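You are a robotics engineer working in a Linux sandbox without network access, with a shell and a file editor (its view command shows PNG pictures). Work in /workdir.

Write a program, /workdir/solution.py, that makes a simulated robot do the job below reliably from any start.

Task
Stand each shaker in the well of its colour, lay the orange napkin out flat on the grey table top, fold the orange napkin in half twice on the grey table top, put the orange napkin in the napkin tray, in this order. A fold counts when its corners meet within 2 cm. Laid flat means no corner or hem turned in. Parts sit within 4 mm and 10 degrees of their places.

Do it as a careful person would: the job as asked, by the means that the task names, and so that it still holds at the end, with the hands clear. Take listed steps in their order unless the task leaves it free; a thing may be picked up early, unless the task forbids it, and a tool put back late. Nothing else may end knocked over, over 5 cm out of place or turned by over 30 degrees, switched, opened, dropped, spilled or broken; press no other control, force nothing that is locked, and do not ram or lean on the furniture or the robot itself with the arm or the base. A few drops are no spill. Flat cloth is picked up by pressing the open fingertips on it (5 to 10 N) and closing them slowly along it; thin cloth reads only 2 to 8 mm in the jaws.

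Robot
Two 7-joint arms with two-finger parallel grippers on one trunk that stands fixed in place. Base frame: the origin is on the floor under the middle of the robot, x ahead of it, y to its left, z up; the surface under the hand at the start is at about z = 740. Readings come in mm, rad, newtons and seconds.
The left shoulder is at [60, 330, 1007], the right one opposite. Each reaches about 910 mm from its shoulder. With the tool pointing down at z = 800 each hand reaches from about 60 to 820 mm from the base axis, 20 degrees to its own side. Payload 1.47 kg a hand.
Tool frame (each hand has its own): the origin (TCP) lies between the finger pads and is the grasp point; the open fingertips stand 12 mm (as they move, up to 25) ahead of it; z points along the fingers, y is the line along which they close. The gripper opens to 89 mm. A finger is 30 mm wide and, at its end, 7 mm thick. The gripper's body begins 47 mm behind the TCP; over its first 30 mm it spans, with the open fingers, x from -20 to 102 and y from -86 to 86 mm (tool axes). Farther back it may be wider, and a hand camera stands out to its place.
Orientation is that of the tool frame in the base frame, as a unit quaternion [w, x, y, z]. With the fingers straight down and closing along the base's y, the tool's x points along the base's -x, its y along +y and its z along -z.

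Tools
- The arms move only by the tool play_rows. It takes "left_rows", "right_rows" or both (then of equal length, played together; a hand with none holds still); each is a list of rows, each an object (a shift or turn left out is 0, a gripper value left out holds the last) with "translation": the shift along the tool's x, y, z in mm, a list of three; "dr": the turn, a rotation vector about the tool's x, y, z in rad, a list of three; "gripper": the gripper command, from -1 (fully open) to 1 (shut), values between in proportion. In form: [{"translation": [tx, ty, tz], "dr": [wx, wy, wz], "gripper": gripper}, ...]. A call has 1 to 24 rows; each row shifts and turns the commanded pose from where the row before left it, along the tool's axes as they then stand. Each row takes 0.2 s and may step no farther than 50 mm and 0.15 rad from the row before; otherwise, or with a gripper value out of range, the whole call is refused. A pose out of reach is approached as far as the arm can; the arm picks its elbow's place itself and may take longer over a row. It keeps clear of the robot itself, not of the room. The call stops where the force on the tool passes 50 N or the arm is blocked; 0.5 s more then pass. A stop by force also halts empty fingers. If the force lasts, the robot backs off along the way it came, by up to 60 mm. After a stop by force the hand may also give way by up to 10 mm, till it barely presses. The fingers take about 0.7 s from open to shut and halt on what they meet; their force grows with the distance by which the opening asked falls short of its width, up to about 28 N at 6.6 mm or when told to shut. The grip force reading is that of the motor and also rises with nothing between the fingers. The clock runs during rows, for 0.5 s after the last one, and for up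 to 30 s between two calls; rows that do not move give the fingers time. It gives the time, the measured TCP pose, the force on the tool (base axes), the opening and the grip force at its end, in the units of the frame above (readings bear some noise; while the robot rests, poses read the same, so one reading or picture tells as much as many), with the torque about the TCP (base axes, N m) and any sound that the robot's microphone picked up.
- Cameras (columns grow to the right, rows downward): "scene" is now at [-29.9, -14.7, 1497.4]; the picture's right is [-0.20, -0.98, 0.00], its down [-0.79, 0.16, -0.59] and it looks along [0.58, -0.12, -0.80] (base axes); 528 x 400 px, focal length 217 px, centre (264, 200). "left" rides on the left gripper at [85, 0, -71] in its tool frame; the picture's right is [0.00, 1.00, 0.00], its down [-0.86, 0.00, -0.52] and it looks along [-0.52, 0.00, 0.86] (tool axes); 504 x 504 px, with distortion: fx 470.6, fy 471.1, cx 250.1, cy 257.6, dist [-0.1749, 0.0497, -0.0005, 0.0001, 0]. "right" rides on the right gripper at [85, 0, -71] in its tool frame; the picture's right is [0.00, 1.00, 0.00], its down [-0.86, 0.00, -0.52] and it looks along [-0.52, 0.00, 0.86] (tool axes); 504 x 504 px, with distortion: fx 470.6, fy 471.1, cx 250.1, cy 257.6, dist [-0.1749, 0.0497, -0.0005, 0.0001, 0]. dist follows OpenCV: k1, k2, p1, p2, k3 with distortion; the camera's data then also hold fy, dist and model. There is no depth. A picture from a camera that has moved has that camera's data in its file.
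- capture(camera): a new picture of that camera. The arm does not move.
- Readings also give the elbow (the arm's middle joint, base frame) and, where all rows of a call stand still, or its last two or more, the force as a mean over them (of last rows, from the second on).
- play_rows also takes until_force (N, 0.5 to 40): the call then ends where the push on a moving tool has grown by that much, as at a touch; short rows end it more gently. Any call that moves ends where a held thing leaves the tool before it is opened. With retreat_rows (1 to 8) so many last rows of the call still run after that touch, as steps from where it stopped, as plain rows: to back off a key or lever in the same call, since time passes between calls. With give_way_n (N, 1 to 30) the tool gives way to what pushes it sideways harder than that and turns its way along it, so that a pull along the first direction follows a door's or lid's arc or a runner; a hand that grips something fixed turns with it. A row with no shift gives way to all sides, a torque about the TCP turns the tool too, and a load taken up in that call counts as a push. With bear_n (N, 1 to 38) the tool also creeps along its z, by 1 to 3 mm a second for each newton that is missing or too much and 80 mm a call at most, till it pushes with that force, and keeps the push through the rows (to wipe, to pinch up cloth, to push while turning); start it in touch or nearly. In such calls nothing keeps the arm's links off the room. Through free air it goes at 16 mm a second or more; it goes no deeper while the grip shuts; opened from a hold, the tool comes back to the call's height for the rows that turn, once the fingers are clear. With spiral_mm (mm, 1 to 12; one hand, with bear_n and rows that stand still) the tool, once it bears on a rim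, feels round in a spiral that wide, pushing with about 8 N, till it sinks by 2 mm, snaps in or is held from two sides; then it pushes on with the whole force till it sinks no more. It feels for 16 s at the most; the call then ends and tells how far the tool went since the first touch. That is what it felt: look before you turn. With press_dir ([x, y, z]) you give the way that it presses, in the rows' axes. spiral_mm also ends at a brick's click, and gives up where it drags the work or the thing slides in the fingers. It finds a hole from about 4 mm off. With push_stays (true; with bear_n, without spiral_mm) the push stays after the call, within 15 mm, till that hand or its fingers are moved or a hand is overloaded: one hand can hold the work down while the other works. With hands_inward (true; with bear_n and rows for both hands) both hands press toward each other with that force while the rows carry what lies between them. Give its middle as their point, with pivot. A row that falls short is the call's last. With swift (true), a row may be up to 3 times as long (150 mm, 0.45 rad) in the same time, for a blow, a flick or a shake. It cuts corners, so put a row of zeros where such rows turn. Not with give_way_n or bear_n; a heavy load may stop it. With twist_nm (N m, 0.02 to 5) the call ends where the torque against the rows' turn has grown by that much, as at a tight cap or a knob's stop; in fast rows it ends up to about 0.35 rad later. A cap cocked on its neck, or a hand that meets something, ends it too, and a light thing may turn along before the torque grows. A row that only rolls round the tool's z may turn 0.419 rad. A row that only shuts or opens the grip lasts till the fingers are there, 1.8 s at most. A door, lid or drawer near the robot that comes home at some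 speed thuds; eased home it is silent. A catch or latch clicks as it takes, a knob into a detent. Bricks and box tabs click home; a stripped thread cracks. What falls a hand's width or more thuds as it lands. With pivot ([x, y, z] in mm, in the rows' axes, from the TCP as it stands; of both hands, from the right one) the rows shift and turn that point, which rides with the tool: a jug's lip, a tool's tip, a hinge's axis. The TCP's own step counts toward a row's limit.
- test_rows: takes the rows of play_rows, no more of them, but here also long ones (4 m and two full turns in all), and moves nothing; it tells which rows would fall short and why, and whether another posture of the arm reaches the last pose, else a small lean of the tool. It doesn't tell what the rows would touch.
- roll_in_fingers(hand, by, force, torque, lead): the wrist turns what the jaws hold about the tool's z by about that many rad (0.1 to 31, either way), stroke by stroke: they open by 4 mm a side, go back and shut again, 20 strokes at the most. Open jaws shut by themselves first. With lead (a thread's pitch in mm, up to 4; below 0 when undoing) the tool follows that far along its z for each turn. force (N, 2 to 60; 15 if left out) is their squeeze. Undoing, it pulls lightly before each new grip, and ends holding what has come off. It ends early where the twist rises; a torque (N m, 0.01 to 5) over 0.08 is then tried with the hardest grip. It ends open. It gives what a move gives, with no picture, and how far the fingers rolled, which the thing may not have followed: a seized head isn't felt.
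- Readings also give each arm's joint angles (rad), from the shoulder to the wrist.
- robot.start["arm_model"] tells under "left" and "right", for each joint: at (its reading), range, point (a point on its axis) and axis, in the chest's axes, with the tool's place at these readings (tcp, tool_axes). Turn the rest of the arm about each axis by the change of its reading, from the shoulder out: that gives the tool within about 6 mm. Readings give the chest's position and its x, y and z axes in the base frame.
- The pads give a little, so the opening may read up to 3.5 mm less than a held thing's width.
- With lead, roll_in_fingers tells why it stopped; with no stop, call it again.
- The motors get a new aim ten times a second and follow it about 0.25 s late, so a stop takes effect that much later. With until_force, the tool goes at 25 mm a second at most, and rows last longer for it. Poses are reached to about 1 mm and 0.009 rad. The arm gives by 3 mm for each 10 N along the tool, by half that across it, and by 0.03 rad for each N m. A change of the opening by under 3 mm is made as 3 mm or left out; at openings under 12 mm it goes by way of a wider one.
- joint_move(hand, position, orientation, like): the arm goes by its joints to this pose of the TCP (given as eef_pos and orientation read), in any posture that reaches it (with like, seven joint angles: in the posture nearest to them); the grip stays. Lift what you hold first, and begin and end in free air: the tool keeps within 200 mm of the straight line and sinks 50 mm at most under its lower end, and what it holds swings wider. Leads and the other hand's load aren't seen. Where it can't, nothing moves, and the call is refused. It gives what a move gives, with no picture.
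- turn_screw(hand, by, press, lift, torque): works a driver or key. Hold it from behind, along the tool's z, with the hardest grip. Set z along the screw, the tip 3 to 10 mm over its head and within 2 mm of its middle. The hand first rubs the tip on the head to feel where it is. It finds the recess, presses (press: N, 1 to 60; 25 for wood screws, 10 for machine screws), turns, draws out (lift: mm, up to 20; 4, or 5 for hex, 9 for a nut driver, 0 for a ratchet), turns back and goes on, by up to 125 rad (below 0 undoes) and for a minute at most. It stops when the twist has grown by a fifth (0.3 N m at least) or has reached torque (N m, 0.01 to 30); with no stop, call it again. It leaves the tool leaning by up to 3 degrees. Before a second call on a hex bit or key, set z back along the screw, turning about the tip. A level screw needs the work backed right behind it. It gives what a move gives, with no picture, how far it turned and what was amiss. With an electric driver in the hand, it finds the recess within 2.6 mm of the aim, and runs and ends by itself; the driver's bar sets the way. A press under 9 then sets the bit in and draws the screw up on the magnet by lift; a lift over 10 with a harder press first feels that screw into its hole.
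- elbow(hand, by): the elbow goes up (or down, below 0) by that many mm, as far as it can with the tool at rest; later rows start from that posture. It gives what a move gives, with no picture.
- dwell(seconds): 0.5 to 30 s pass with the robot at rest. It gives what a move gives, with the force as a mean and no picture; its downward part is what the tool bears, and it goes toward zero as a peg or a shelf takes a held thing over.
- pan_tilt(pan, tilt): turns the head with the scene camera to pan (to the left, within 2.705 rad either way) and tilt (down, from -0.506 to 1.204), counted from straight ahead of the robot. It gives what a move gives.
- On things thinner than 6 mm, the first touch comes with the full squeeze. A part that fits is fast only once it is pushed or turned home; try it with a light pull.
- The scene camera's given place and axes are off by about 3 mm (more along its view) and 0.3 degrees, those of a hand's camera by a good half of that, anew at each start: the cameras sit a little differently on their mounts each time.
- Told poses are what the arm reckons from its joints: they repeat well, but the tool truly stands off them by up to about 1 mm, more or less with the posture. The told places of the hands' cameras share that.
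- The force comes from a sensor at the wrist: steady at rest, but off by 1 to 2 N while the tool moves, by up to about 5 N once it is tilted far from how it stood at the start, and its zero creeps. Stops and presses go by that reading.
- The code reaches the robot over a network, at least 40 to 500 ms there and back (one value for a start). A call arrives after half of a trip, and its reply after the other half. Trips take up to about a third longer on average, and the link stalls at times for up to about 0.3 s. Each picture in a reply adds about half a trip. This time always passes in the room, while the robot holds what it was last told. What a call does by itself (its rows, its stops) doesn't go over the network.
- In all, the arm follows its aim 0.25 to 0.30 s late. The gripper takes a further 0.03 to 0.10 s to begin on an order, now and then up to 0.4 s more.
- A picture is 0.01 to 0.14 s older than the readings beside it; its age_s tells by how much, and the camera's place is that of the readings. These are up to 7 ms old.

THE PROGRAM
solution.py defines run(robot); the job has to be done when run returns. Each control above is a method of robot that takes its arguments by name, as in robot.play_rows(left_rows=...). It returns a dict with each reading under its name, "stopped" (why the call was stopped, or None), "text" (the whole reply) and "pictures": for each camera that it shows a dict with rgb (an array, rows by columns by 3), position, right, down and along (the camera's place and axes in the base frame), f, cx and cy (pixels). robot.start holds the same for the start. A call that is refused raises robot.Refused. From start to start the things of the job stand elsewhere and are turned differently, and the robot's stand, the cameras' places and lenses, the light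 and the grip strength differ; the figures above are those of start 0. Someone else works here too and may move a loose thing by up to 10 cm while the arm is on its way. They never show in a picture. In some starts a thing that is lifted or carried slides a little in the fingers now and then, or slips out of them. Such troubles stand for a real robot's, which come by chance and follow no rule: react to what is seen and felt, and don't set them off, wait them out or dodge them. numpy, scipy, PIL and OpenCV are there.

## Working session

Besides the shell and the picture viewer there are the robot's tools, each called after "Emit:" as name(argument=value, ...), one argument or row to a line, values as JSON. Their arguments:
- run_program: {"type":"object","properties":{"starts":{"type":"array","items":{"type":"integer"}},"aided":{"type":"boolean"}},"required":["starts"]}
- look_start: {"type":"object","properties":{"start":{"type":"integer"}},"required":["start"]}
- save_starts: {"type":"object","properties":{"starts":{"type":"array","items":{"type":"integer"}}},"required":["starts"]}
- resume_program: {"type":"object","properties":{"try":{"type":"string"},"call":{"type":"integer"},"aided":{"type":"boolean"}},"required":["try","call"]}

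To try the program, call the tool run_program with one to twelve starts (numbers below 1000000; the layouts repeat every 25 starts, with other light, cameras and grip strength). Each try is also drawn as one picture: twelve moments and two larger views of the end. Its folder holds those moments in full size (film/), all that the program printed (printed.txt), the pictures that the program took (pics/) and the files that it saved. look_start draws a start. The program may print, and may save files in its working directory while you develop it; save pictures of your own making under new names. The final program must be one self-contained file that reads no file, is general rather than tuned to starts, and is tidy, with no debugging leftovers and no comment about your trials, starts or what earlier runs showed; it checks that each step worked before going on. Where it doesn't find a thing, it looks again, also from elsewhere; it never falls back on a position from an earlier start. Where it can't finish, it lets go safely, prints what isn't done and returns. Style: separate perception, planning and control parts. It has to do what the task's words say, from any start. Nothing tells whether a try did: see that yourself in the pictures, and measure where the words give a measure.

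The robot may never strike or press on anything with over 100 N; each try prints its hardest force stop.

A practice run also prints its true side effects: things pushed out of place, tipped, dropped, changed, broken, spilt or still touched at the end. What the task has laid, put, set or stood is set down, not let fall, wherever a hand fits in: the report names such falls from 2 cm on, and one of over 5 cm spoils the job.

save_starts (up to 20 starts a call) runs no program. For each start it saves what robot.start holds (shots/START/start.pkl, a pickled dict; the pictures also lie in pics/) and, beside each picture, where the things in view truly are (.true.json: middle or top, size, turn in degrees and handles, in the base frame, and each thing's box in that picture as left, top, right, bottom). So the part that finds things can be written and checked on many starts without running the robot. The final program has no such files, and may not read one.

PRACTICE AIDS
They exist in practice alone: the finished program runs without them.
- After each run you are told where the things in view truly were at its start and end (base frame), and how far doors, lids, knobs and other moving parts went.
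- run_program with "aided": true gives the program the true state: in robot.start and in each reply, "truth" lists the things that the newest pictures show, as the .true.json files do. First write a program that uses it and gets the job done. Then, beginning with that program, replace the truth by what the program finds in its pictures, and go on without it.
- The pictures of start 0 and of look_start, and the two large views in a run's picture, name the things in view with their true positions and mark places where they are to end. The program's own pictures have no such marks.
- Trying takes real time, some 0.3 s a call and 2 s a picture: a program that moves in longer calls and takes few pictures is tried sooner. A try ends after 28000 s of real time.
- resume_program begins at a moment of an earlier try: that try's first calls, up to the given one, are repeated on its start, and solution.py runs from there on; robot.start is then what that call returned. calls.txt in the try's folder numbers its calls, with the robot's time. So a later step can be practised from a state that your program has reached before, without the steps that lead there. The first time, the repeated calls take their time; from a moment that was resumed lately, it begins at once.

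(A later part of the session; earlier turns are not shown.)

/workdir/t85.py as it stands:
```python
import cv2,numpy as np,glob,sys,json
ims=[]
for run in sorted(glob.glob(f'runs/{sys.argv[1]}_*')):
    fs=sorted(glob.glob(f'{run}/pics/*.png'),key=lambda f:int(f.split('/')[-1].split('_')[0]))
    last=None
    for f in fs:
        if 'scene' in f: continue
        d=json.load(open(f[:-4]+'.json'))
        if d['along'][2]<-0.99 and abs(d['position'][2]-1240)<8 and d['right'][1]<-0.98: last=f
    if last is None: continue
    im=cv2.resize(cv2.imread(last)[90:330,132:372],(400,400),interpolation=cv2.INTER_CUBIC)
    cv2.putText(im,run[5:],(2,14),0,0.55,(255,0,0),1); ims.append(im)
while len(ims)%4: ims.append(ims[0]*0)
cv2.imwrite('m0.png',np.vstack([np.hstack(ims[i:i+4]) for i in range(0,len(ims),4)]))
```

Emit:
run_program(
  starts=[145,150,153,154,156,157,158,159,162,168,171,173],
)

```text
start 145: the program ran to its end; ended at 463 s after 285 calls; force stops 0; side effects: none; picture: runs/088_start145/film.png
truly, at the start (base frame, mm): cruet stand middle [695.0, -110.0, 751.0], turned -88.0 degrees; paprika shaker middle [574.0, -117.0, 772.0], turned -105.0 degrees; garlic shaker middle [572.0, -193.0, 772.0], turned -164.0 degrees; parsley shaker middle [476.0, -32.0, 772.0], turned -50.0 degrees; pepper shaker middle [838.0, -66.0, 772.0], turned 27.0 degrees; sea salt shaker middle [415.0, -137.0, 772.0], turned -69.0 degrees; orange napkin middle [366.0, -341.0, 753.0], its own corners [[312.0, -240.0, 741.0], [284.0, -396.0, 743.0], [419.0, -432.0, 748.0], [405.0, -233.0, 741.0]], 42% lying open; grey table top top [580.0, 175.0, 740.0], turned 90.0 degrees; napkin tray top [590.0, -370.0, 745.0], turned -90.0 degrees; napkin tray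 middle [590.0, -370.0, 752.0], turned -90.0 degrees; teal t-shirt middle [491.0, 310.0, 742.0], its own corners (two of the hem, then the upper outer ends) [[259.0, 144.0, 742.0], [259.0, 477.0, 742.0], [606.0, 563.0, 743.0], [606.0, 58.0, 743.0]], the middle of its top edge [694.0, 310.0, 742.0], 100% lying open
truly, at the end (base frame, mm): cruet stand middle [696.0, -110.0, 751.0], turned -88.0 degrees; paprika shaker middle [691.0, 3.0, 780.0], turned -91.0 degrees; garlic shaker middle [694.0, -54.0, 780.0], turned -115.0 degrees; parsley shaker middle [696.0, -111.0, 780.0], turned -16.0 degrees; pepper shaker middle [698.0, -165.0, 780.0], turned 85.0 degrees; sea salt shaker middle [701.0, -222.0, 780.0], turned -29.0 degrees; orange napkin middle [581.0, -375.0, 748.0], its own corners [[508.0, -316.0, 751.0], [514.0, -312.0, 751.0], [514.0, -317.0, 753.0], [507.0, -325.0, 750.0]], 27% lying open; grey table top top [580.0, 175.0, 740.0], turned 90.0 degrees; napkin tray top [590.0, -371.0, 745.0], turned -90.0 degrees; teal t-shirt middle [491.0, 310.0, 742.0], its own corners (two of the hem, then the upper outer ends) [[259.0, 144.0, 742.0], [259.0, 477.0, 742.0], [606.0, 563.0, 743.0], [606.0, 58.0, 743.0]], the middle of its top edge [694.0, 310.0, 742.0], 100% lying open; napkin tray middle [590.0, -371.0, 752.0], turned -90.0 degrees

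start 150: the program ran to its end; ended at 499 s after 297 calls; force stops 0; side effects: none; picture: runs/088_start150/film.png
truly, at the start (base frame, mm): cruet stand middle [794.0, -65.0, 751.0], turned -49.0 degrees; paprika shaker middle [384.0, -34.0, 772.0], turned -34.0 degrees; garlic shaker middle [606.0, -70.0, 772.0], turned 76.0 degrees; parsley shaker middle [505.0, -33.0, 772.0], turned -74.0 degrees; pepper shaker middle [609.0, -213.0, 772.0], turned 83.0 degrees; sea salt shaker middle [479.0, -123.0, 772.0], turned 113.0 degrees; orange napkin middle [325.0, -372.0, 754.0], its own corners [[277.0, -294.0, 741.0], [265.0, -444.0, 743.0], [395.0, -493.0, 741.0], [396.0, -248.0, 741.0]], 44% lying open; grey table top top [580.0, 175.0, 740.0], turned 90.0 degrees; napkin tray top [590.0, -370.0, 745.0], turned -90.0 degrees; napkin tray middle [590.0, -370.0, 752.0], turned -90.0 degrees; teal t-shirt middle [491.0, 310.0, 742.0], its own corners (two of the hem, then the upper outer ends) [[259.0, 144.0, 742.0], [259.0, 477.0, 742.0], [606.0, 563.0, 743.0], [606.0, 58.0, 743.0]], the middle of its top edge [694.0, 310.0, 742.0], 100% lying open; spacer sleeve middle [475.0, -715.0, 753.0], turned -90.0 degrees; spacer sleeve middle [425.0, -715.0, 753.0], turned -90.0 degrees; thumb nut middle [535.0, -715.0, 748.0], turned 90.0 degrees; thumb nut middle [595.0, -715.0, 748.0], turned 90.0 degrees
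truly, at the end (base frame, mm): cruet stand middle [794.0, -65.0, 751.0], turned -49.0 degrees; paprika shaker middle [720.0, 18.0, 780.0], turned -13.0 degrees; garlic shaker middle [757.0, -24.0, 780.0], turned 75.0 degrees; parsley shaker middle [794.0, -65.0, 780.0], turned -137.0 degrees; pepper shaker middle [831.0, -106.0, 780.0], turned 47.0 degrees; sea salt shaker middle [869.0, -148.0, 780.0], turned 99.0 degrees; orange napkin middle [593.0, -368.0, 748.0], its own corners [[529.0, -303.0, 750.0], [531.0, -298.0, 751.0], [529.0, -309.0, 750.0], [530.0, -302.0, 749.0]], 26% lying open; grey table top top [580.0, 175.0, 740.0], turned 90.0 degrees; napkin tray top [590.0, -370.0, 745.0], turned -90.0 degrees; teal t-shirt middle [491.0, 310.0, 742.0], its own corners (two of the hem, then the upper outer ends) [[259.0, 144.0, 742.0], [259.0, 477.0, 742.0], [606.0, 563.0, 743.0], [606.0, 58.0, 743.0]], the middle of its top edge [694.0, 310.0, 742.0], 100% lying open; napkin tray middle [590.0, -370.0, 752.0], turned -90.0 degrees

start 153: the program ran to its end; ended at 685 s after 319 calls; force stops 0; side effects: none; picture: runs/088_start153/film.png
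truly, at the start (base frame, mm): cruet stand middle [685.0, -105.0, 751.0], turned -90.0 degrees; paprika shaker middle [570.0, -19.0, 772.0], turned -158.0 degrees; garlic shaker middle [865.0, -95.0, 772.0], turned -122.0 degrees; parsley shaker middle [605.0, -84.0, 772.0], turned -32.0 degrees; pepper shaker middle [469.0, -112.0, 772.0], turned 122.0 degrees; sea salt shaker middle [503.0, -191.0, 772.0], turned -37.0 degrees; orange napkin middle [359.0, -329.0, 754.0], its own corners [[270.0, -247.0, 741.0], [290.0, -402.0, 743.0], [429.0, -437.0, 741.0], [431.0, -249.0, 741.0]], 40% lying open; grey table top top [580.0, 175.0, 740.0], turned 90.0 degrees; napkin tray top [605.0, -369.0, 745.0], turned -93.0 degrees; napkin tray middle [605.0, -369.0, 752.0], turned -93.0 degrees; teal t-shirt middle [491.0, 310.0, 742.0], its own corners (two of the hem, then the upper outer ends) [[259.0, 144.0, 742.0], [259.0, 477.0, 742.0], [606.0, 563.0, 743.0], [606.0, 58.0, 743.0]], the middle of its top edge [694.0, 310.0, 742.0], 100% lying open
truly, at the end (base frame, mm): cruet stand middle [685.0, -105.0, 751.0], turned -90.0 degrees; paprika shaker middle [686.0, 7.0, 780.0], turned -161.0 degrees; garlic shaker middle [685.0, -50.0, 780.0], turned -63.0 degrees; parsley shaker middle [686.0, -106.0, 780.0], turned 14.0 degrees; pepper shaker middle [685.0, -161.0, 780.0], turned 159.0 degrees; sea salt shaker middle [686.0, -218.0, 780.0], turned 16.0 degrees; orange napkin middle [593.0, -370.0, 748.0], its own corners [[522.0, -310.0, 746.0], [526.0, -308.0, 748.0], [527.0, -313.0, 757.0], [522.0, -315.0, 746.0]], 27% lying open; grey table top top [580.0, 175.0, 740.0], turned 90.0 degrees; napkin tray top [605.0, -369.0, 745.0], turned -93.0 degrees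; teal t-shirt middle [491.0, 310.0, 742.0], its own corners (two of the hem, then the upper outer ends) [[259.0, 144.0, 742.0], [259.0, 477.0, 742.0], [606.0, 563.0, 743.0], [606.0, 58.0, 743.0]], the middle of its top edge [694.0, 310.0, 742.0], 100% lying open; napkin tray middle [605.0, -369.0, 752.0], turned -93.0 degrees
Trying again: the fingers get no hold on the folded napkin

start 154: the program ran to its end; ended at 880 s after 437 calls; force stops 0; side effects: none; picture: runs/088_start154/film.png
truly, at the start (base frame, mm): cruet stand middle [767.0, -34.0, 751.0], turned -141.0 degrees; paprika shaker middle [447.0, -149.0, 772.0], turned 135.0 degrees; garlic shaker middle [537.0, 18.0, 772.0], turned 117.0 degrees; parsley shaker middle [599.0, 4.0, 772.0], turned -92.0 degrees; pepper shaker middle [730.0, -185.0, 772.0], turned -109.0 degrees; sea salt shaker middle [504.0, -79.0, 772.0], turned 24.0 degrees; orange napkin middle [334.0, -374.0, 755.0], its own corners [[297.0, -309.0, 741.0], [283.0, -445.0, 742.0], [393.0, -457.0, 741.0], [381.0, -258.0, 741.0]], 37% lying open; grey table top top [580.0, 175.0, 740.0], turned 90.0 degrees; napkin tray top [590.0, -370.0, 745.0], turned -90.0 degrees; napkin tray middle [590.0, -370.0, 752.0], turned -90.0 degrees; teal t-shirt middle [491.0, 310.0, 742.0], its own corners (two of the hem, then the upper outer ends) [[259.0, 144.0, 742.0], [259.0, 477.0, 742.0], [606.0, 563.0, 743.0], [606.0, 58.0, 743.0]], the middle of its top edge [694.0, 310.0, 742.0], 100% lying open
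truly, at the end (base frame, mm): cruet stand middle [767.0, -34.0, 751.0], turned -141.0 degrees; paprika shaker middle [854.0, 36.0, 780.0], turned 166.0 degrees; garlic shaker middle [811.0, 1.0, 780.0], turned 124.0 degrees; parsley shaker middle [768.0, -35.0, 780.0], turned -99.0 degrees; pepper shaker middle [724.0, -70.0, 780.0], turned -100.0 degrees; sea salt shaker middle [679.0, -105.0, 780.0], turned 14.0 degrees; orange napkin middle [584.0, -368.0, 748.0], its own corners [[517.0, -304.0, 746.0], [516.0, -303.0, 747.0], [521.0, -302.0, 750.0], [524.0, -318.0, 751.0]], 26% lying open; grey table top top [580.0, 175.0, 740.0], turned 90.0 degrees; napkin tray top [590.0, -370.0, 745.0], turned -90.0 degrees; teal t-shirt middle [491.0, 310.0, 742.0], its own corners (two of the hem, then the upper outer ends) [[259.0, 144.0, 742.0], [259.0, 477.0, 742.0], [606.0, 563.0, 743.0], [606.0, 58.0, 743.0]], the middle of its top edge [694.0, 310.0, 742.0], 100% lying open; napkin tray middle [590.0, -370.0, 752.0], turned -90.0 degrees
Trying again: the green shaker has slipped in the fingers
Trying again: the left hand has fallen short with the napkin: None
Trying again: the fingers get no hold on the folded napkin

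start 156: the program ran to its end; ended at 552 s after 302 calls; force stops 0; side effects: none; picture: runs/088_start156/film.png
truly, at the start (base frame, mm): cruet stand middle [757.0, 0.0, 751.0], turned -81.0 degrees; paprika shaker middle [654.0, -14.0, 772.0], turned 57.0 degrees; garlic shaker middle [537.0, -115.0, 772.0], turned -55.0 degrees; parsley shaker middle [447.0, 65.0, 772.0], turned -18.0 degrees; pepper shaker middle [499.0, -54.0, 772.0], turned -5.0 degrees; sea salt shaker middle [532.0, 37.0, 772.0], turned -165.0 degrees; orange napkin middle [372.0, -375.0, 754.0], its own corners [[322.0, -294.0, 741.0], [294.0, -443.0, 743.0], [432.0, -479.0, 741.0], [455.0, -282.0, 741.0]], 43% lying open; grey table top top [580.0, 175.0, 740.0], turned 90.0 degrees; napkin tray top [590.0, -370.0, 745.0], turned -90.0 degrees; folded teal t-shirt middle [425.0, 690.0, 771.0], turned -89.0 degrees; folded teal t-shirt middle [435.0, 695.0, 750.0], turned -91.0 degrees; napkin tray middle [590.0, -370.0, 752.0], turned -90.0 degrees; teal t-shirt middle [491.0, 310.0, 742.0], its own corners (two of the hem, then the upper outer ends) [[259.0, 144.0, 742.0], [259.0, 477.0, 742.0], [606.0, 563.0, 743.0], [606.0, 58.0, 743.0]], the middle of its top edge [694.0, 310.0, 742.0], 100% lying open
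truly, at the end (base frame, mm): cruet stand middle [758.0, 0.0, 751.0], turned -81.0 degrees; paprika shaker middle [742.0, 110.0, 780.0], turned 29.0 degrees; garlic shaker middle [750.0, 56.0, 780.0], turned -63.0 degrees; parsley shaker middle [759.0, 0.0, 780.0], turned -9.0 degrees; pepper shaker middle [768.0, -56.0, 780.0], turned 15.0 degrees; sea salt shaker middle [775.0, -110.0, 780.0], turned -126.0 degrees; orange napkin middle [585.0, -376.0, 748.0], its own corners [[515.0, -314.0, 747.0], [517.0, -316.0, 748.0], [515.0, -326.0, 755.0], [514.0, -319.0, 746.0]], 26% lying open; grey table top top [580.0, 175.0, 740.0], turned 90.0 degrees; napkin tray top [590.0, -370.0, 745.0], turned -90.0 degrees; teal t-shirt middle [491.0, 310.0, 742.0], its own corners (two of the hem, then the upper outer ends) [[259.0, 144.0, 742.0], [259.0, 477.0, 742.0], [606.0, 563.0, 743.0], [606.0, 58.0, 743.0]], the middle of its top edge [694.0, 310.0, 742.0], 100% lying open; napkin tray middle [590.0, -370.0, 752.0], turned -90.0 degrees
Trying again: the black shaker is not where it stood

start 157: the program ran to its end; ended at 615 s after 359 calls; force stops 0; side effects: none; picture: runs/088_start157/film.png
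truly, at the start (base frame, mm): cruet stand middle [785.0, -49.0, 751.0], turned -111.0 degrees; paprika shaker middle [618.0, -140.0, 772.0], turned 135.0 degrees; garlic shaker middle [466.0, 61.0, 772.0], turned 63.0 degrees; parsley shaker middle [444.0, -216.0, 772.0], turned -76.0 degrees; pepper shaker middle [556.0, -6.0, 772.0], turned 98.0 degrees; sea salt shaker middle [458.0, -113.0, 772.0], turned 107.0 degrees; orange napkin middle [341.0, -363.0, 755.0], its own corners [[277.0, -290.0, 741.0], [285.0, -437.0, 742.0], [418.0, -443.0, 741.0], [396.0, -261.0, 741.0]], 38% lying open; grey table top top [580.0, 175.0, 740.0], turned 90.0 degrees; napkin tray top [613.0, -339.0, 745.0], turned -93.0 degrees; napkin tray middle [613.0, -339.0, 752.0], turned -93.0 degrees; teal t-shirt middle [491.0, 310.0, 742.0], its own corners (two of the hem, then the upper outer ends) [[259.0, 144.0, 742.0], [259.0, 477.0, 742.0], [606.0, 563.0, 743.0], [606.0, 58.0, 743.0]], the middle of its top edge [694.0, 310.0, 742.0], 100% lying open
truly, at the end (base frame, mm): cruet stand middle [786.0, -49.0, 751.0], turned -111.0 degrees; paprika shaker middle [826.0, 56.0, 780.0], turned 155.0 degrees; garlic shaker middle [807.0, 3.0, 780.0], turned 77.0 degrees; parsley shaker middle [787.0, -48.0, 780.0], turned -42.0 degrees; pepper shaker middle [767.0, -103.0, 780.0], turned 113.0 degrees; sea salt shaker middle [747.0, -154.0, 780.0], turned 123.0 degrees; orange napkin middle [611.0, -340.0, 748.0], its own corners [[547.0, -272.0, 747.0], [548.0, -273.0, 748.0], [549.0, -279.0, 749.0], [547.0, -273.0, 746.0]], 26% lying open; grey table top top [580.0, 175.0, 740.0], turned 90.0 degrees; napkin tray top [613.0, -339.0, 745.0], turned -93.0 degrees; teal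 t-shirt middle [491.0, 310.0, 742.0], its own corners (two of the hem, then the upper outer ends) [[259.0, 144.0, 742.0], [259.0, 477.0, 742.0], [606.0, 563.0, 743.0], [605.0, 58.0, 742.0]], the middle of its top edge [694.0, 310.0, 742.0], 100% lying open

start 158: the program ran to its end; ended at 987 s after 506 calls; force stops 0; side effects: none; picture: runs/088_start158/film.png
truly, at the start (base frame, mm): cruet stand middle [731.0, -108.0, 751.0], turned -89.0 degrees; paprika shaker middle [835.0, 47.0, 772.0], turned 73.0 degrees; garlic shaker middle [525.0, -190.0, 772.0], turned 99.0 degrees; parsley shaker middle [554.0, 44.0, 772.0], turned -7.0 degrees; pepper shaker middle [593.0, -205.0, 772.0], turned -55.0 degrees; sea salt shaker middle [493.0, -56.0, 772.0], turned 16.0 degrees; orange napkin middle [414.0, -328.0, 755.0], its own corners [[353.0, -253.0, 741.0], [361.0, -400.0, 742.0], [493.0, -409.0, 741.0], [452.0, -224.0, 741.0]], 39% lying open; grey table top top [630.0, 175.0, 740.0], turned 90.0 degrees; napkin tray top [640.0, -370.0, 745.0], turned -90.0 degrees; teal t-shirt middle [541.0, 310.0, 742.0], its own corners (two of the hem, then the upper outer ends) [[309.0, 144.0, 742.0], [309.0, 477.0, 742.0], [656.0, 563.0, 743.0], [656.0, 58.0, 743.0]], the middle of its top edge [744.0, 310.0, 742.0], 100% lying open; napkin tray middle [640.0, -370.0, 752.0], turned -90.0 degrees
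truly, at the end (base frame, mm): cruet stand middle [731.0, -108.0, 751.0], turned -89.0 degrees; paprika shaker middle [729.0, 3.0, 780.0], turned 75.0 degrees; garlic shaker middle [730.0, -53.0, 780.0], turned 144.0 degrees; parsley shaker middle [732.0, -109.0, 780.0], turned 25.0 degrees; pepper shaker middle [732.0, -165.0, 780.0], turned -5.0 degrees; sea salt shaker middle [733.0, -220.0, 780.0], turned 53.0 degrees; orange napkin middle [631.0, -372.0, 749.0], its own corners [[561.0, -315.0, 746.0], [561.0, -314.0, 753.0], [562.0, -312.0, 754.0], [564.0, -333.0, 757.0]], 25% lying open; grey table top top [630.0, 175.0, 740.0], turned 90.0 degrees; napkin tray top [640.0, -370.0, 745.0], turned -90.0 degrees; teal t-shirt middle [541.0, 310.0, 742.0], its own corners (two of the hem, then the upper outer ends) [[309.0, 144.0, 742.0], [309.0, 477.0, 742.0], [656.0, 563.0, 743.0], [656.0, 58.0, 742.0]], the middle of its top edge [744.0, 310.0, 742.0], 100% lying open
Trying again: the red shaker has slipped in the fingers
Trying again: the napkin has slipped from the left hand
Trying again: the fingers get no hold on the folded napkin

start 159: the program ran to its end; ended at 601 s after 320 calls; force stops 0; side effects: none; picture: runs/088_start159/film.png
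truly, at the start (base frame, mm): cruet stand middle [649.0, -193.0, 751.0], turned -6.0 degrees; paprika shaker middle [706.0, -106.0, 772.0], turned -100.0 degrees; garlic shaker middle [508.0, -56.0, 772.0], turned 15.0 degrees; parsley shaker middle [557.0, 16.0, 772.0], turned -12.0 degrees; pepper shaker middle [802.0, -62.0, 772.0], turned 115.0 degrees; sea salt shaker middle [625.0, 28.0, 772.0], turned 90.0 degrees; orange napkin middle [382.0, -374.0, 754.0], its own corners [[335.0, -281.0, 741.0], [318.0, -434.0, 744.0], [412.0, -470.0, 741.0], [411.0, -260.0, 741.0]], 37% lying open; grey table top top [580.0, 175.0, 740.0], turned 90.0 degrees; napkin tray top [630.0, -361.0, 745.0], turned -89.0 degrees; napkin tray middle [630.0, -361.0, 752.0], turned -89.0 degrees; teal t-shirt middle [491.0, 310.0, 742.0], its own corners (two of the hem, then the upper outer ends) [[260.0, 143.0, 742.0], [260.0, 476.0, 742.0], [606.0, 562.0, 743.0], [606.0, 58.0, 743.0]], the middle of its top edge [694.0, 310.0, 742.0], 100% lying open
truly, at the end (base frame, mm): cruet stand middle [648.0, -192.0, 751.0], turned -7.0 degrees; paprika shaker middle [536.0, -177.0, 780.0], turned -104.0 degrees; garlic shaker middle [592.0, -185.0, 780.0], turned -1.0 degrees; parsley shaker middle [649.0, -193.0, 780.0], turned -35.0 degrees; pepper shaker middle [704.0, -198.0, 780.0], turned 107.0 degrees; sea salt shaker middle [760.0, -205.0, 780.0], turned 67.0 degrees; orange napkin middle [619.0, -366.0, 748.0], its own corners [[547.0, -310.0, 746.0], [553.0, -305.0, 746.0], [553.0, -308.0, 753.0], [546.0, -311.0, 746.0]], 27% lying open; grey table top top [580.0, 175.0, 740.0], turned 90.0 degrees; napkin tray top [630.0, -361.0, 745.0], turned -89.0 degrees; teal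 t-shirt middle [491.0, 310.0, 742.0], its own corners (two of the hem, then the upper outer ends) [[260.0, 143.0, 742.0], [260.0, 476.0, 742.0], [606.0, 562.0, 743.0], [606.0, 58.0, 743.0]], the middle of its top edge [694.0, 310.0, 742.0], 100% lying open

start 162: the program ran to its end; ended at 633 s after 321 calls; force stops 0; side effects: none; picture: runs/088_start162/film.png
truly, at the start (base frame, mm): cruet stand middle [672.0, -203.0, 751.0], turned -88.0 degrees; paprika shaker middle [768.0, -151.0, 772.0], turned -132.0 degrees; garlic shaker middle [847.0, -157.0, 772.0], turned -164.0 degrees; parsley shaker middle [504.0, -286.0, 772.0], turned -68.0 degrees; pepper shaker middle [542.0, -194.0, 772.0], turned -106.0 degrees; sea salt shaker middle [594.0, -84.0, 772.0], turned -30.0 degrees; orange napkin middle [350.0, -409.0, 754.0], its own corners [[337.0, -328.0, 741.0], [250.0, -456.0, 763.0], [376.0, -502.0, 741.0], [440.0, -330.0, 741.0]], 39% lying open; grey table top top [580.0, 75.0, 740.0], turned 90.0 degrees; napkin tray top [610.0, -473.0, 745.0], turned -88.0 degrees; napkin tray middle [610.0, -473.0, 752.0], turned -88.0 degrees; teal t-shirt middle [491.0, 210.0, 742.0], its own corners (two of the hem, then the upper outer ends) [[260.0, 44.0, 742.0], [259.0, 377.0, 742.0], [606.0, 463.0, 743.0], [606.0, -42.0, 743.0]], the middle of its top edge [694.0, 210.0, 742.0], 100% lying open; thumb nut middle [535.0, -815.0, 748.0], turned 90.0 degrees; thumb nut middle [595.0, -815.0, 748.0], turned 90.0 degrees
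truly, at the end (base frame, mm): cruet stand middle [672.0, -203.0, 751.0], turned -88.0 degrees; paprika shaker middle [668.0, -90.0, 780.0], turned -125.0 degrees; garlic shaker middle [670.0, -146.0, 780.0], turned -97.0 degrees; parsley shaker middle [671.0, -202.0, 780.0], turned -13.0 degrees; pepper shaker middle [673.0, -259.0, 780.0], turned -56.0 degrees; sea salt shaker middle [675.0, -315.0, 780.0], turned -114.0 degrees; orange napkin middle [605.0, -476.0, 748.0], its own corners [[535.0, -413.0, 746.0], [535.0, -415.0, 747.0], [537.0, -423.0, 749.0], [535.0, -418.0, 746.0]], 26% lying open; grey table top top [580.0, 75.0, 740.0], turned 90.0 degrees; napkin tray top [610.0, -473.0, 745.0], turned -88.0 degrees; folded teal t-shirt middle [425.0, 590.0, 771.0], turned -89.0 degrees; folded teal t-shirt middle [435.0, 595.0, 750.0], turned -91.0 degrees; teal t-shirt middle [491.0, 210.0, 742.0], its own corners (two of the hem, then the upper outer ends) [[260.0, 44.0, 742.0], [259.0, 377.0, 742.0], [606.0, 463.0, 743.0], [606.0, -42.0, 743.0]], the middle of its top edge [694.0, 210.0, 742.0], 100% lying open

start 168: the program ran to its end; ended at 626 s after 341 calls; force stops 0; side effects: none; picture: runs/088_start168/film.png
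truly, at the start (base frame, mm): cruet stand middle [876.0, 117.0, 751.0], turned 45.0 degrees; paprika shaker middle [593.0, 105.0, 772.0], turned -43.0 degrees; garlic shaker middle [689.0, -6.0, 772.0], turned -82.0 degrees; parsley shaker middle [706.0, 187.0, 772.0], turned -30.0 degrees; pepper shaker middle [678.0, 123.0, 772.0], turned 90.0 degrees; sea salt shaker middle [564.0, 279.0, 772.0], turned 175.0 degrees; orange napkin middle [463.0, -144.0, 753.0], its own corners [[393.0, -52.0, 750.0], [374.0, -214.0, 743.0], [541.0, -239.0, 741.0], [505.0, -92.0, 741.0]], 42% lying open; grey table top top [680.0, 375.0, 740.0], turned 90.0 degrees; napkin tray top [690.0, -170.0, 745.0], turned -90.0 degrees; napkin tray middle [690.0, -170.0, 752.0], turned -90.0 degrees
truly, at the end (base frame, mm): cruet stand middle [880.0, 115.0, 751.0], turned 46.0 degrees; paprika shaker middle [803.0, 35.0, 780.0], turned -55.0 degrees; garlic shaker middle [842.0, 74.0, 780.0], turned -102.0 degrees; parsley shaker middle [880.0, 114.0, 780.0], turned -61.0 degrees; pepper shaker middle [920.0, 154.0, 780.0], turned 69.0 degrees; sea salt shaker middle [958.0, 196.0, 780.0], turned 155.0 degrees; orange napkin middle [699.0, -163.0, 748.0], its own corners [[642.0, -90.0, 746.0], [647.0, -90.0, 748.0], [645.0, -96.0, 757.0], [642.0, -93.0, 746.0]], 26% lying open; grey table top top [680.0, 375.0, 740.0], turned 90.0 degrees; napkin tray top [690.0, -170.0, 745.0], turned -90.0 degrees; spacer sleeve middle [525.0, -515.0, 753.0], turned -90.0 degrees; spacer sleeve middle [575.0, -515.0, 753.0], turned -90.0 degrees

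start 171: the program ran to its end; ended at 1156 s after 624 calls; force stops 0; side effects: none; picture: runs/088_start171/film.png
truly, at the start (base frame, mm): cruet stand middle [769.0, -183.0, 751.0], turned 103.0 degrees; paprika shaker middle [420.0, -84.0, 772.0], turned 16.0 degrees; garlic shaker middle [536.0, -214.0, 772.0], turned 81.0 degrees; parsley shaker middle [513.0, -85.0, 772.0], turned 100.0 degrees; pepper shaker middle [693.0, 45.0, 772.0], turned 76.0 degrees; sea salt shaker middle [502.0, 17.0, 772.0], turned -158.0 degrees; orange napkin middle [356.0, -336.0, 756.0], its own corners [[298.0, -271.0, 741.0], [289.0, -424.0, 754.0], [399.0, -413.0, 741.0], [424.0, -256.0, 741.0]], 37% lying open; grey table top top [580.0, 175.0, 740.0], turned 90.0 degrees; napkin tray top [590.0, -370.0, 745.0], turned -90.0 degrees; napkin tray middle [590.0, -370.0, 752.0], turned -90.0 degrees; teal t-shirt middle [491.0, 310.0, 742.0], its own corners (two of the hem, then the upper outer ends) [[259.0, 144.0, 742.0], [259.0, 477.0, 742.0], [606.0, 563.0, 743.0], [606.0, 58.0, 743.0]], the middle of its top edge [694.0, 310.0, 742.0], 100% lying open
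truly, at the end (base frame, mm): cruet stand middle [769.0, -183.0, 751.0], turned 103.0 degrees; paprika shaker middle [795.0, -292.0, 780.0], turned -16.0 degrees; garlic shaker middle [782.0, -237.0, 780.0], turned 14.0 degrees; parsley shaker middle [770.0, -183.0, 780.0], turned 26.0 degrees; pepper shaker middle [756.0, -129.0, 780.0], turned 122.0 degrees; sea salt shaker middle [744.0, -73.0, 780.0], turned -139.0 degrees; orange napkin middle [580.0, -367.0, 749.0], its own corners [[533.0, -303.0, 746.0], [530.0, -306.0, 746.0], [510.0, -297.0, 750.0], [511.0, -292.0, 750.0]], 28% lying open; grey table top top [580.0, 175.0, 740.0], turned 90.0 degrees; napkin tray top [590.0, -370.0, 745.0], turned -90.0 degrees; teal t-shirt middle [491.0, 310.0, 742.0], its own corners (two of the hem, then the upper outer ends) [[259.0, 144.0, 742.0], [259.0, 477.0, 742.0], [606.0, 563.0, 743.0], [606.0, 58.0, 743.0]], the middle of its top edge [694.0, 310.0, 742.0], 100% lying open; napkin tray middle [590.0, -370.0, 752.0], turned -90.0 degrees
Trying again: the red shaker is not in the fingers
Trying again: the blue shaker has slipped in the fingers
Trying again: the napkin has slipped from the right hand
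Trying again: the fingers get no hold on the folded napkin

start 173: the program ran to its end; ended at 1273 s after 725 calls; force stops 0; side effects: none; picture: runs/088_start173/film.png
truly, at the start (base frame, mm): cruet stand middle [867.0, 118.0, 751.0], turned -35.0 degrees; paprika shaker middle [687.0, 47.0, 772.0], turned -78.0 degrees; garlic shaker middle [617.0, -63.0, 772.0], turned -15.0 degrees; parsley shaker middle [661.0, 165.0, 772.0], turned 148.0 degrees; pepper shaker middle [554.0, 37.0, 772.0], turned 97.0 degrees; sea salt shaker middle [476.0, 172.0, 772.0], turned 56.0 degrees; orange napkin middle [458.0, -216.0, 755.0], its own corners [[406.0, -155.0, 741.0], [416.0, -294.0, 742.0], [513.0, -300.0, 741.0], [493.0, -86.0, 741.0]], 38% lying open; grey table top top [680.0, 325.0, 740.0], turned 90.0 degrees; napkin tray top [711.0, -220.0, 745.0], turned -92.0 degrees; napkin tray middle [711.0, -220.0, 752.0], turned -92.0 degrees; teal t-shirt middle [591.0, 460.0, 742.0], its own corners (two of the hem, then the upper outer ends) [[359.0, 294.0, 742.0], [359.0, 627.0, 742.0], [706.0, 713.0, 743.0], [706.0, 208.0, 743.0]], the middle of its top edge [794.0, 460.0, 742.0], 100% lying open
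truly, at the end (base frame, mm): cruet stand middle [870.0, 119.0, 751.0], turned -35.0 degrees; paprika shaker middle [779.0, 185.0, 780.0], turned -67.0 degrees; garlic shaker middle [826.0, 151.0, 780.0], turned 6.0 degrees; parsley shaker middle [871.0, 120.0, 780.0], turned 148.0 degrees; pepper shaker middle [916.0, 87.0, 780.0], turned 109.0 degrees; sea salt shaker middle [962.0, 55.0, 780.0], turned 40.0 degrees; orange napkin middle [492.0, 82.0, 747.0], its own corners [[411.0, -25.0, 744.0], [480.0, -50.0, 741.0], [444.0, 170.0, 760.0], [463.0, 214.0, 748.0]], 47% lying open; grey table top top [680.0, 325.0, 740.0], turned 90.0 degrees; napkin tray top [711.0, -220.0, 745.0], turned -92.0 degrees; spacer sleeve middle [525.0, -565.0, 753.0], turned -90.0 degrees; teal t-shirt middle [591.0, 460.0, 742.0], its own corners (two of the hem, then the upper outer ends) [[359.0, 294.0, 742.0], [359.0, 627.0, 742.0], [706.0, 713.0, 743.0], [706.0, 208.0, 743.0]], the middle of its top edge [794.0, 460.0, 742.0], 100% lying open
Trying again: the napkin's corner is not where it lay
Trying again: the fingers get no hold on the folded napkin
Trying again: the napkin's corner cannot be taken where it now lies
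Not done: lay the napkin flat, fold it twice and put it in the tray; see that the stand is in its place and the shakers in their wells
```

```bash
cd /workdir; cat build.sh; grep -n "TIME_BUDGET" -r src solution.py; cmp solution.py runs/088_start145/solution.py && echo same; cat src/i_run.py
```

```text
#!/bin/bash
cd /workdir; cat src/[a-y]_*.py "$@" > solution.py; python3 -m py_compile solution.py; date
src/i_run.py:5:TIME_BUDGET = 1250.0    # seconds after which no further round is begun
src/i_run.py:17:        if arms.seconds_used() > TIME_BUDGET:
solution.py:2542:TIME_BUDGET = 1250.0    # seconds after which no further round is begun
solution.py:2554:        if arms.seconds_used() > TIME_BUDGET:
same


# ---- the whole job -----------------------------------------------------------------------------------

TIME_BUDGET = 1250.0    # seconds after which no further round is begun
JOB = (     # each step: its round, how to let go after trouble, the most rounds it may take, and what it does
    (shaker_round, free_hands, 24, "stand each shaker in its well"),
    (room_round, free_hands, 6, "make room for the napkin"),
    (napkin_round, let_go, 60, "lay the napkin flat, fold it twice and put it in the tray"),
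    (shaker_round, free_hands, 24, "see that the stand is in its place and the shakers in their wells"),
)


def persist(arms, world, do_round, recover, rounds):
    """Repeat a round of looking and acting till it finds its step done. Returns whether it did."""
    for _ in range(rounds):
        if arms.seconds_used() > TIME_BUDGET:
            break
        try:
            if do_round(arms, world):
                return True
        except Exception as trouble:    # a refused call or an unreadable picture is met like any other trouble
            print(f"Trying again: {trouble}")
            with suppress(Trouble, arms.robot.Refused):
                recover(arms, world)
    return False


def run(robot):
    arms, world = Arms(robot), World()
    for hand in HANDS:
        arms.swing(hand, *REST[hand])
    for number, (do_round, recover, rounds, _) in enumerate(JOB):
        if not persist(arms, world, do_round, recover, rounds):
            print("Not done: " + "; ".join(step[-1] for step in JOB[number:]))
            break
    with suppress(Trouble, robot.Refused):
        arms.rest()
```

```bash
cd /workdir; cat runs/088_start173/printed.txt | tail -60; echo ----; cat runs/088_start158/printed.txt | tail -30; echo ----; cat runs/088_start171/printed.txt | tail -30
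```

```text
Trying again: the napkin's corner is not where it lay
Trying again: the fingers get no hold on the folded napkin
Trying again: the napkin's corner cannot be taken where it now lies
Not done: lay the napkin flat, fold it twice and put it in the tray; see that the stand is in its place and the shakers in their wells
----
Trying again: the red shaker has slipped in the fingers
Trying again: the napkin has slipped from the left hand
Trying again: the fingers get no hold on the folded napkin
----
Trying again: the red shaker is not in the fingers
Trying again: the blue shaker has slipped in the fingers
Trying again: the napkin has slipped from the right hand
Trying again: the fingers get no hold on the folded napkin
```

```bash
cd /workdir; ls -ld --time-style=full-iso runs/08[5-8]* | awk '{print $7, $9}'; ls -l --time-style=full-iso solution.py; for d in runs/088*; do echo $d $(tail -1 $d/calls.txt | cut -c1-80); done; grep -n "def napkin_round" -A75 solution.py; grep -n "def is_folded" -A25 solution.py; grep -n "def seconds_used" -A8 solution.py
```

```text
13:31:47.255876160 runs/085_start45
13:35:36.871865849 runs/086_start45
14:14:43.455760466 runs/087_start126
14:03:35.651790456 runs/087_start127
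14:15:24.559758620 runs/087_start129
14:06:48.059781816 runs/087_start130
14:03:46.707789960 runs/087_start132
15:59:06.395479204 runs/087_start133
14:11:23.535769444 runs/087_start135
14:04:59.487786691 runs/087_start136
14:07:57.475778698 runs/087_start138
14:07:19.839780388 runs/087_start140
14:01:34.171795912 runs/087_start141
14:00:26.019798973 runs/087_start144
16:24:38.339410407 runs/088_start145
16:23:32.571413360 runs/088_start150
16:31:18.823392421 runs/088_start153
16:37:55.011374629 runs/088_start154
16:25:23.071408398 runs/088_start156
16:31:53.483390865 runs/088_start157
16:44:13.235357643 runs/088_start158
16:27:26.459402857 runs/088_start159
16:28:03.299401202 runs/088_start162
16:28:03.547401191 runs/088_start168
16:51:39.895337584 runs/088_start171
17:04:29.811303008 runs/088_start173
-rw-r--r-- 1 agent agent 129492 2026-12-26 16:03:57.211742557 +0000 solution.py
runs/088_start145 284 462.6 s joint_move
runs/088_start150 296 498.9 s joint_move
runs/088_start153 318 684.5 s joint_move
runs/088_start154 436 879.9 s joint_move
runs/088_start156 301 552.2 s joint_move
runs/088_start157 356 614.6 s joint_move
runs/088_start158 506 986.5 s joint_move
runs/088_start159 318 600.7 s joint_move
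runs/088_start162 320 633.1 s joint_move
runs/088_start168 341 626.0 s joint_move
runs/088_start171 621 1156.2 s joint_move
runs/088_start173 724 1273.0 s play_rows
2500:def napkin_round(arms, world):
2501-    """Look, and do what is due next for the napkin. Returns whether it lies folded in the tray."""
2502-    if world.folds == 2 and world.presses:
2503-        locate_tray(arms, world)
2504-    napkin = view_napkin(arms, world)
2505-    if is_spread(napkin):
2506-        world.creases = []
2507-    if not world.folds:
2508-        if flatten(arms, world, napkin):
2509-            fold_further(arms, world)
2510-        return False
2511-    in_tray, smooth = bool(world.floor(napkin.centre)), is_smooth(napkin, world.folds)
2512-    square = is_folded(napkin, world.creases, 8.0 + min(world.first_folds, 4) + 5.0 * in_tray)
2513-    if square and world.folds == 2 and not in_tray and world.presses < (1 if smooth else 2):
2514-        press_hem(arms, world, napkin)
2515-    elif not (square and smooth):
2516-        (open_up if world.folds == 1 else draw_out)(arms, world, napkin)
2517-    elif world.folds == 1:
2518-        fold_further(arms, world)
2519-    elif overhang(world, napkin) > 0.0 and (tow := plan_tow(world, napkin)):
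2520-        put_in_tray(arms, world, napkin, tow)
2521-    elif overhang(world, napkin) > 12.0:
2522-        draw_out(arms, world, napkin)
2523-    else:
2524-        return True
2525-    return False
2526-
2527-
2528-def room_round(arms, world):
2529-    """Choose the work area, and slide the stand off if it is in the napkin's way. Returns whether that is settled."""
2530-    if world.retreats:
2531-        survey(arms, world)
2532-    world.work_area = plan_work_area(world)
2533-    shift = plan_stand_retreat(world) if world.retreats < 3 else None
2534-    if shift is not None:
2535-        world.retreats += 1
2536-        slide_stand(arms, world, shift, 0.0)
2537-    return shift is None
2538-
2539-
2540-# ---- the whole job -----------------------------------------------------------------------------------
2541-
2542-TIME_BUDGET = 1250.0    # seconds after which no further round is begun
2543-JOB = (     # each step: its round, how to let go after trouble, the most rounds it may take, and what it does
2544-    (shaker_round, free_hands, 24, "stand each shaker in its well"),
2545-    (room_round, free_hands, 6, "make room for the napkin"),
2546-    (napkin_round, let_go, 60, "lay the napkin flat, fold it twice and put it in the tray"),
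2547-    (shaker_round, free_hands, 24, "see that the stand is in its place and the shakers in their wells"),
2548-)
2549-
2550-
2551-def persist(arms, world, do_round, recover, rounds):
2552-    """Repeat a round of looking and acting till it finds its step done. Returns whether it did."""
2553-    for _ in range(rounds):
2554-        if arms.seconds_used() > TIME_BUDGET:
2555-            break
2556-        try:
2557-            if do_round(arms, world):
2558-                return True
2559-        except Exception as trouble:    # a refused call or an unreadable picture is met like any other trouble
2560-            print(f"Trying again: {trouble}")
2561-            with suppress(Trouble, arms.robot.Refused):
2562-                recover(arms, world)
2563-    return False
2564-
2565-
2566-def run(robot):
2567-    arms, world = Arms(robot), World()
2568-    for hand in HANDS:
2569-        arms.swing(hand, *REST[hand])
2570-    for number, (do_round, recover, rounds, _) in enumerate(JOB):
2571-        if not persist(arms, world, do_round, recover, rounds):
2572-            print("Not done: " + "; ".join(step[-1] for step in JOB[number:]))
2573-            break
2574-    with suppress(Trouble, robot.Refused):
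2575-        arms.rest()
1224:def is_folded(napkin, creases, slack):
1225-    """Whether the napkin's outline is the rectangle that these folds give, to within about this slack."""
1226-    wanted = NAPKIN_SIDE * np.array([0.5, 0.5, 1 / len(creases), 1 / len(creases)])
1227-    errors = np.abs(np.sort(napkin.quad.lengths) - wanted) - 3.0 * (wanted == NAPKIN_SIDE)
1228-    pinched = [napkin.quad.diagonal(k) @ creases[0] > 0 for k in range(4)]      # the first crease's ends are left blunt
1229-    return max(*errors, *napkin.corner_gaps() / np.where(pinched, 2.0, 1.3), *napkin.dents()) < slack
1230-
1231-
1232-def is_smooth(napkin, folds):
1233-    """Whether the top layer of the folded napkin lies down and out to its corners."""
1234-    return napkin.rumpling() < (350.0, 1300.0)[folds - 1]
1235-
1236-
1237-def overhang(world, napkin):
1238-    """How far the napkin reaches beyond the tray's outside."""
1239-    return world.tray.distance(napkin.outline).max()
1240-
1241-
1242-def laying_way(length, drag):
1243-    """The fingertips' way, as (distance before the end, height), that lays hanging cloth down with its hem trailing.
1244-
1245-    The hem meets the table at a shallow angle and is dragged on, so that it cannot tuck under.
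1246-    """
1247-    run = np.array([0.0, 0.33, 0.6, 0.79, 0.93, 1.0]) * length + np.array([0.0, 0.65, 0.85, 0.93, 1.0, 1.0]) * drag
1248-    heights = np.array([1.0, 0.87, 0.65, 0.43, 0.2, 0.0]) * length
1249-    return [(run[-1] + 38.0, length + 15.0), *zip(run[-1] - run, heights)]
1691:    def seconds_used(self):
1692-        return self.readings["t"] - self.robot.start["t"]
1693-
1694-    def pose(self, hand):
1695-        w, x, y, z = self.readings[hand + "_orientation"]
1696-        return np.array(self.readings[hand + "_eef_pos"], float), Rotation.from_quat([x, y, z, w]).as_matrix()
1697-
1698-    def position(self, hand):
1699-        return self.pose(hand)[0]
```

```bash
cd /workdir; timeout 60 python3 t85.py 088 | tail -30
```

```text
(no output)
```

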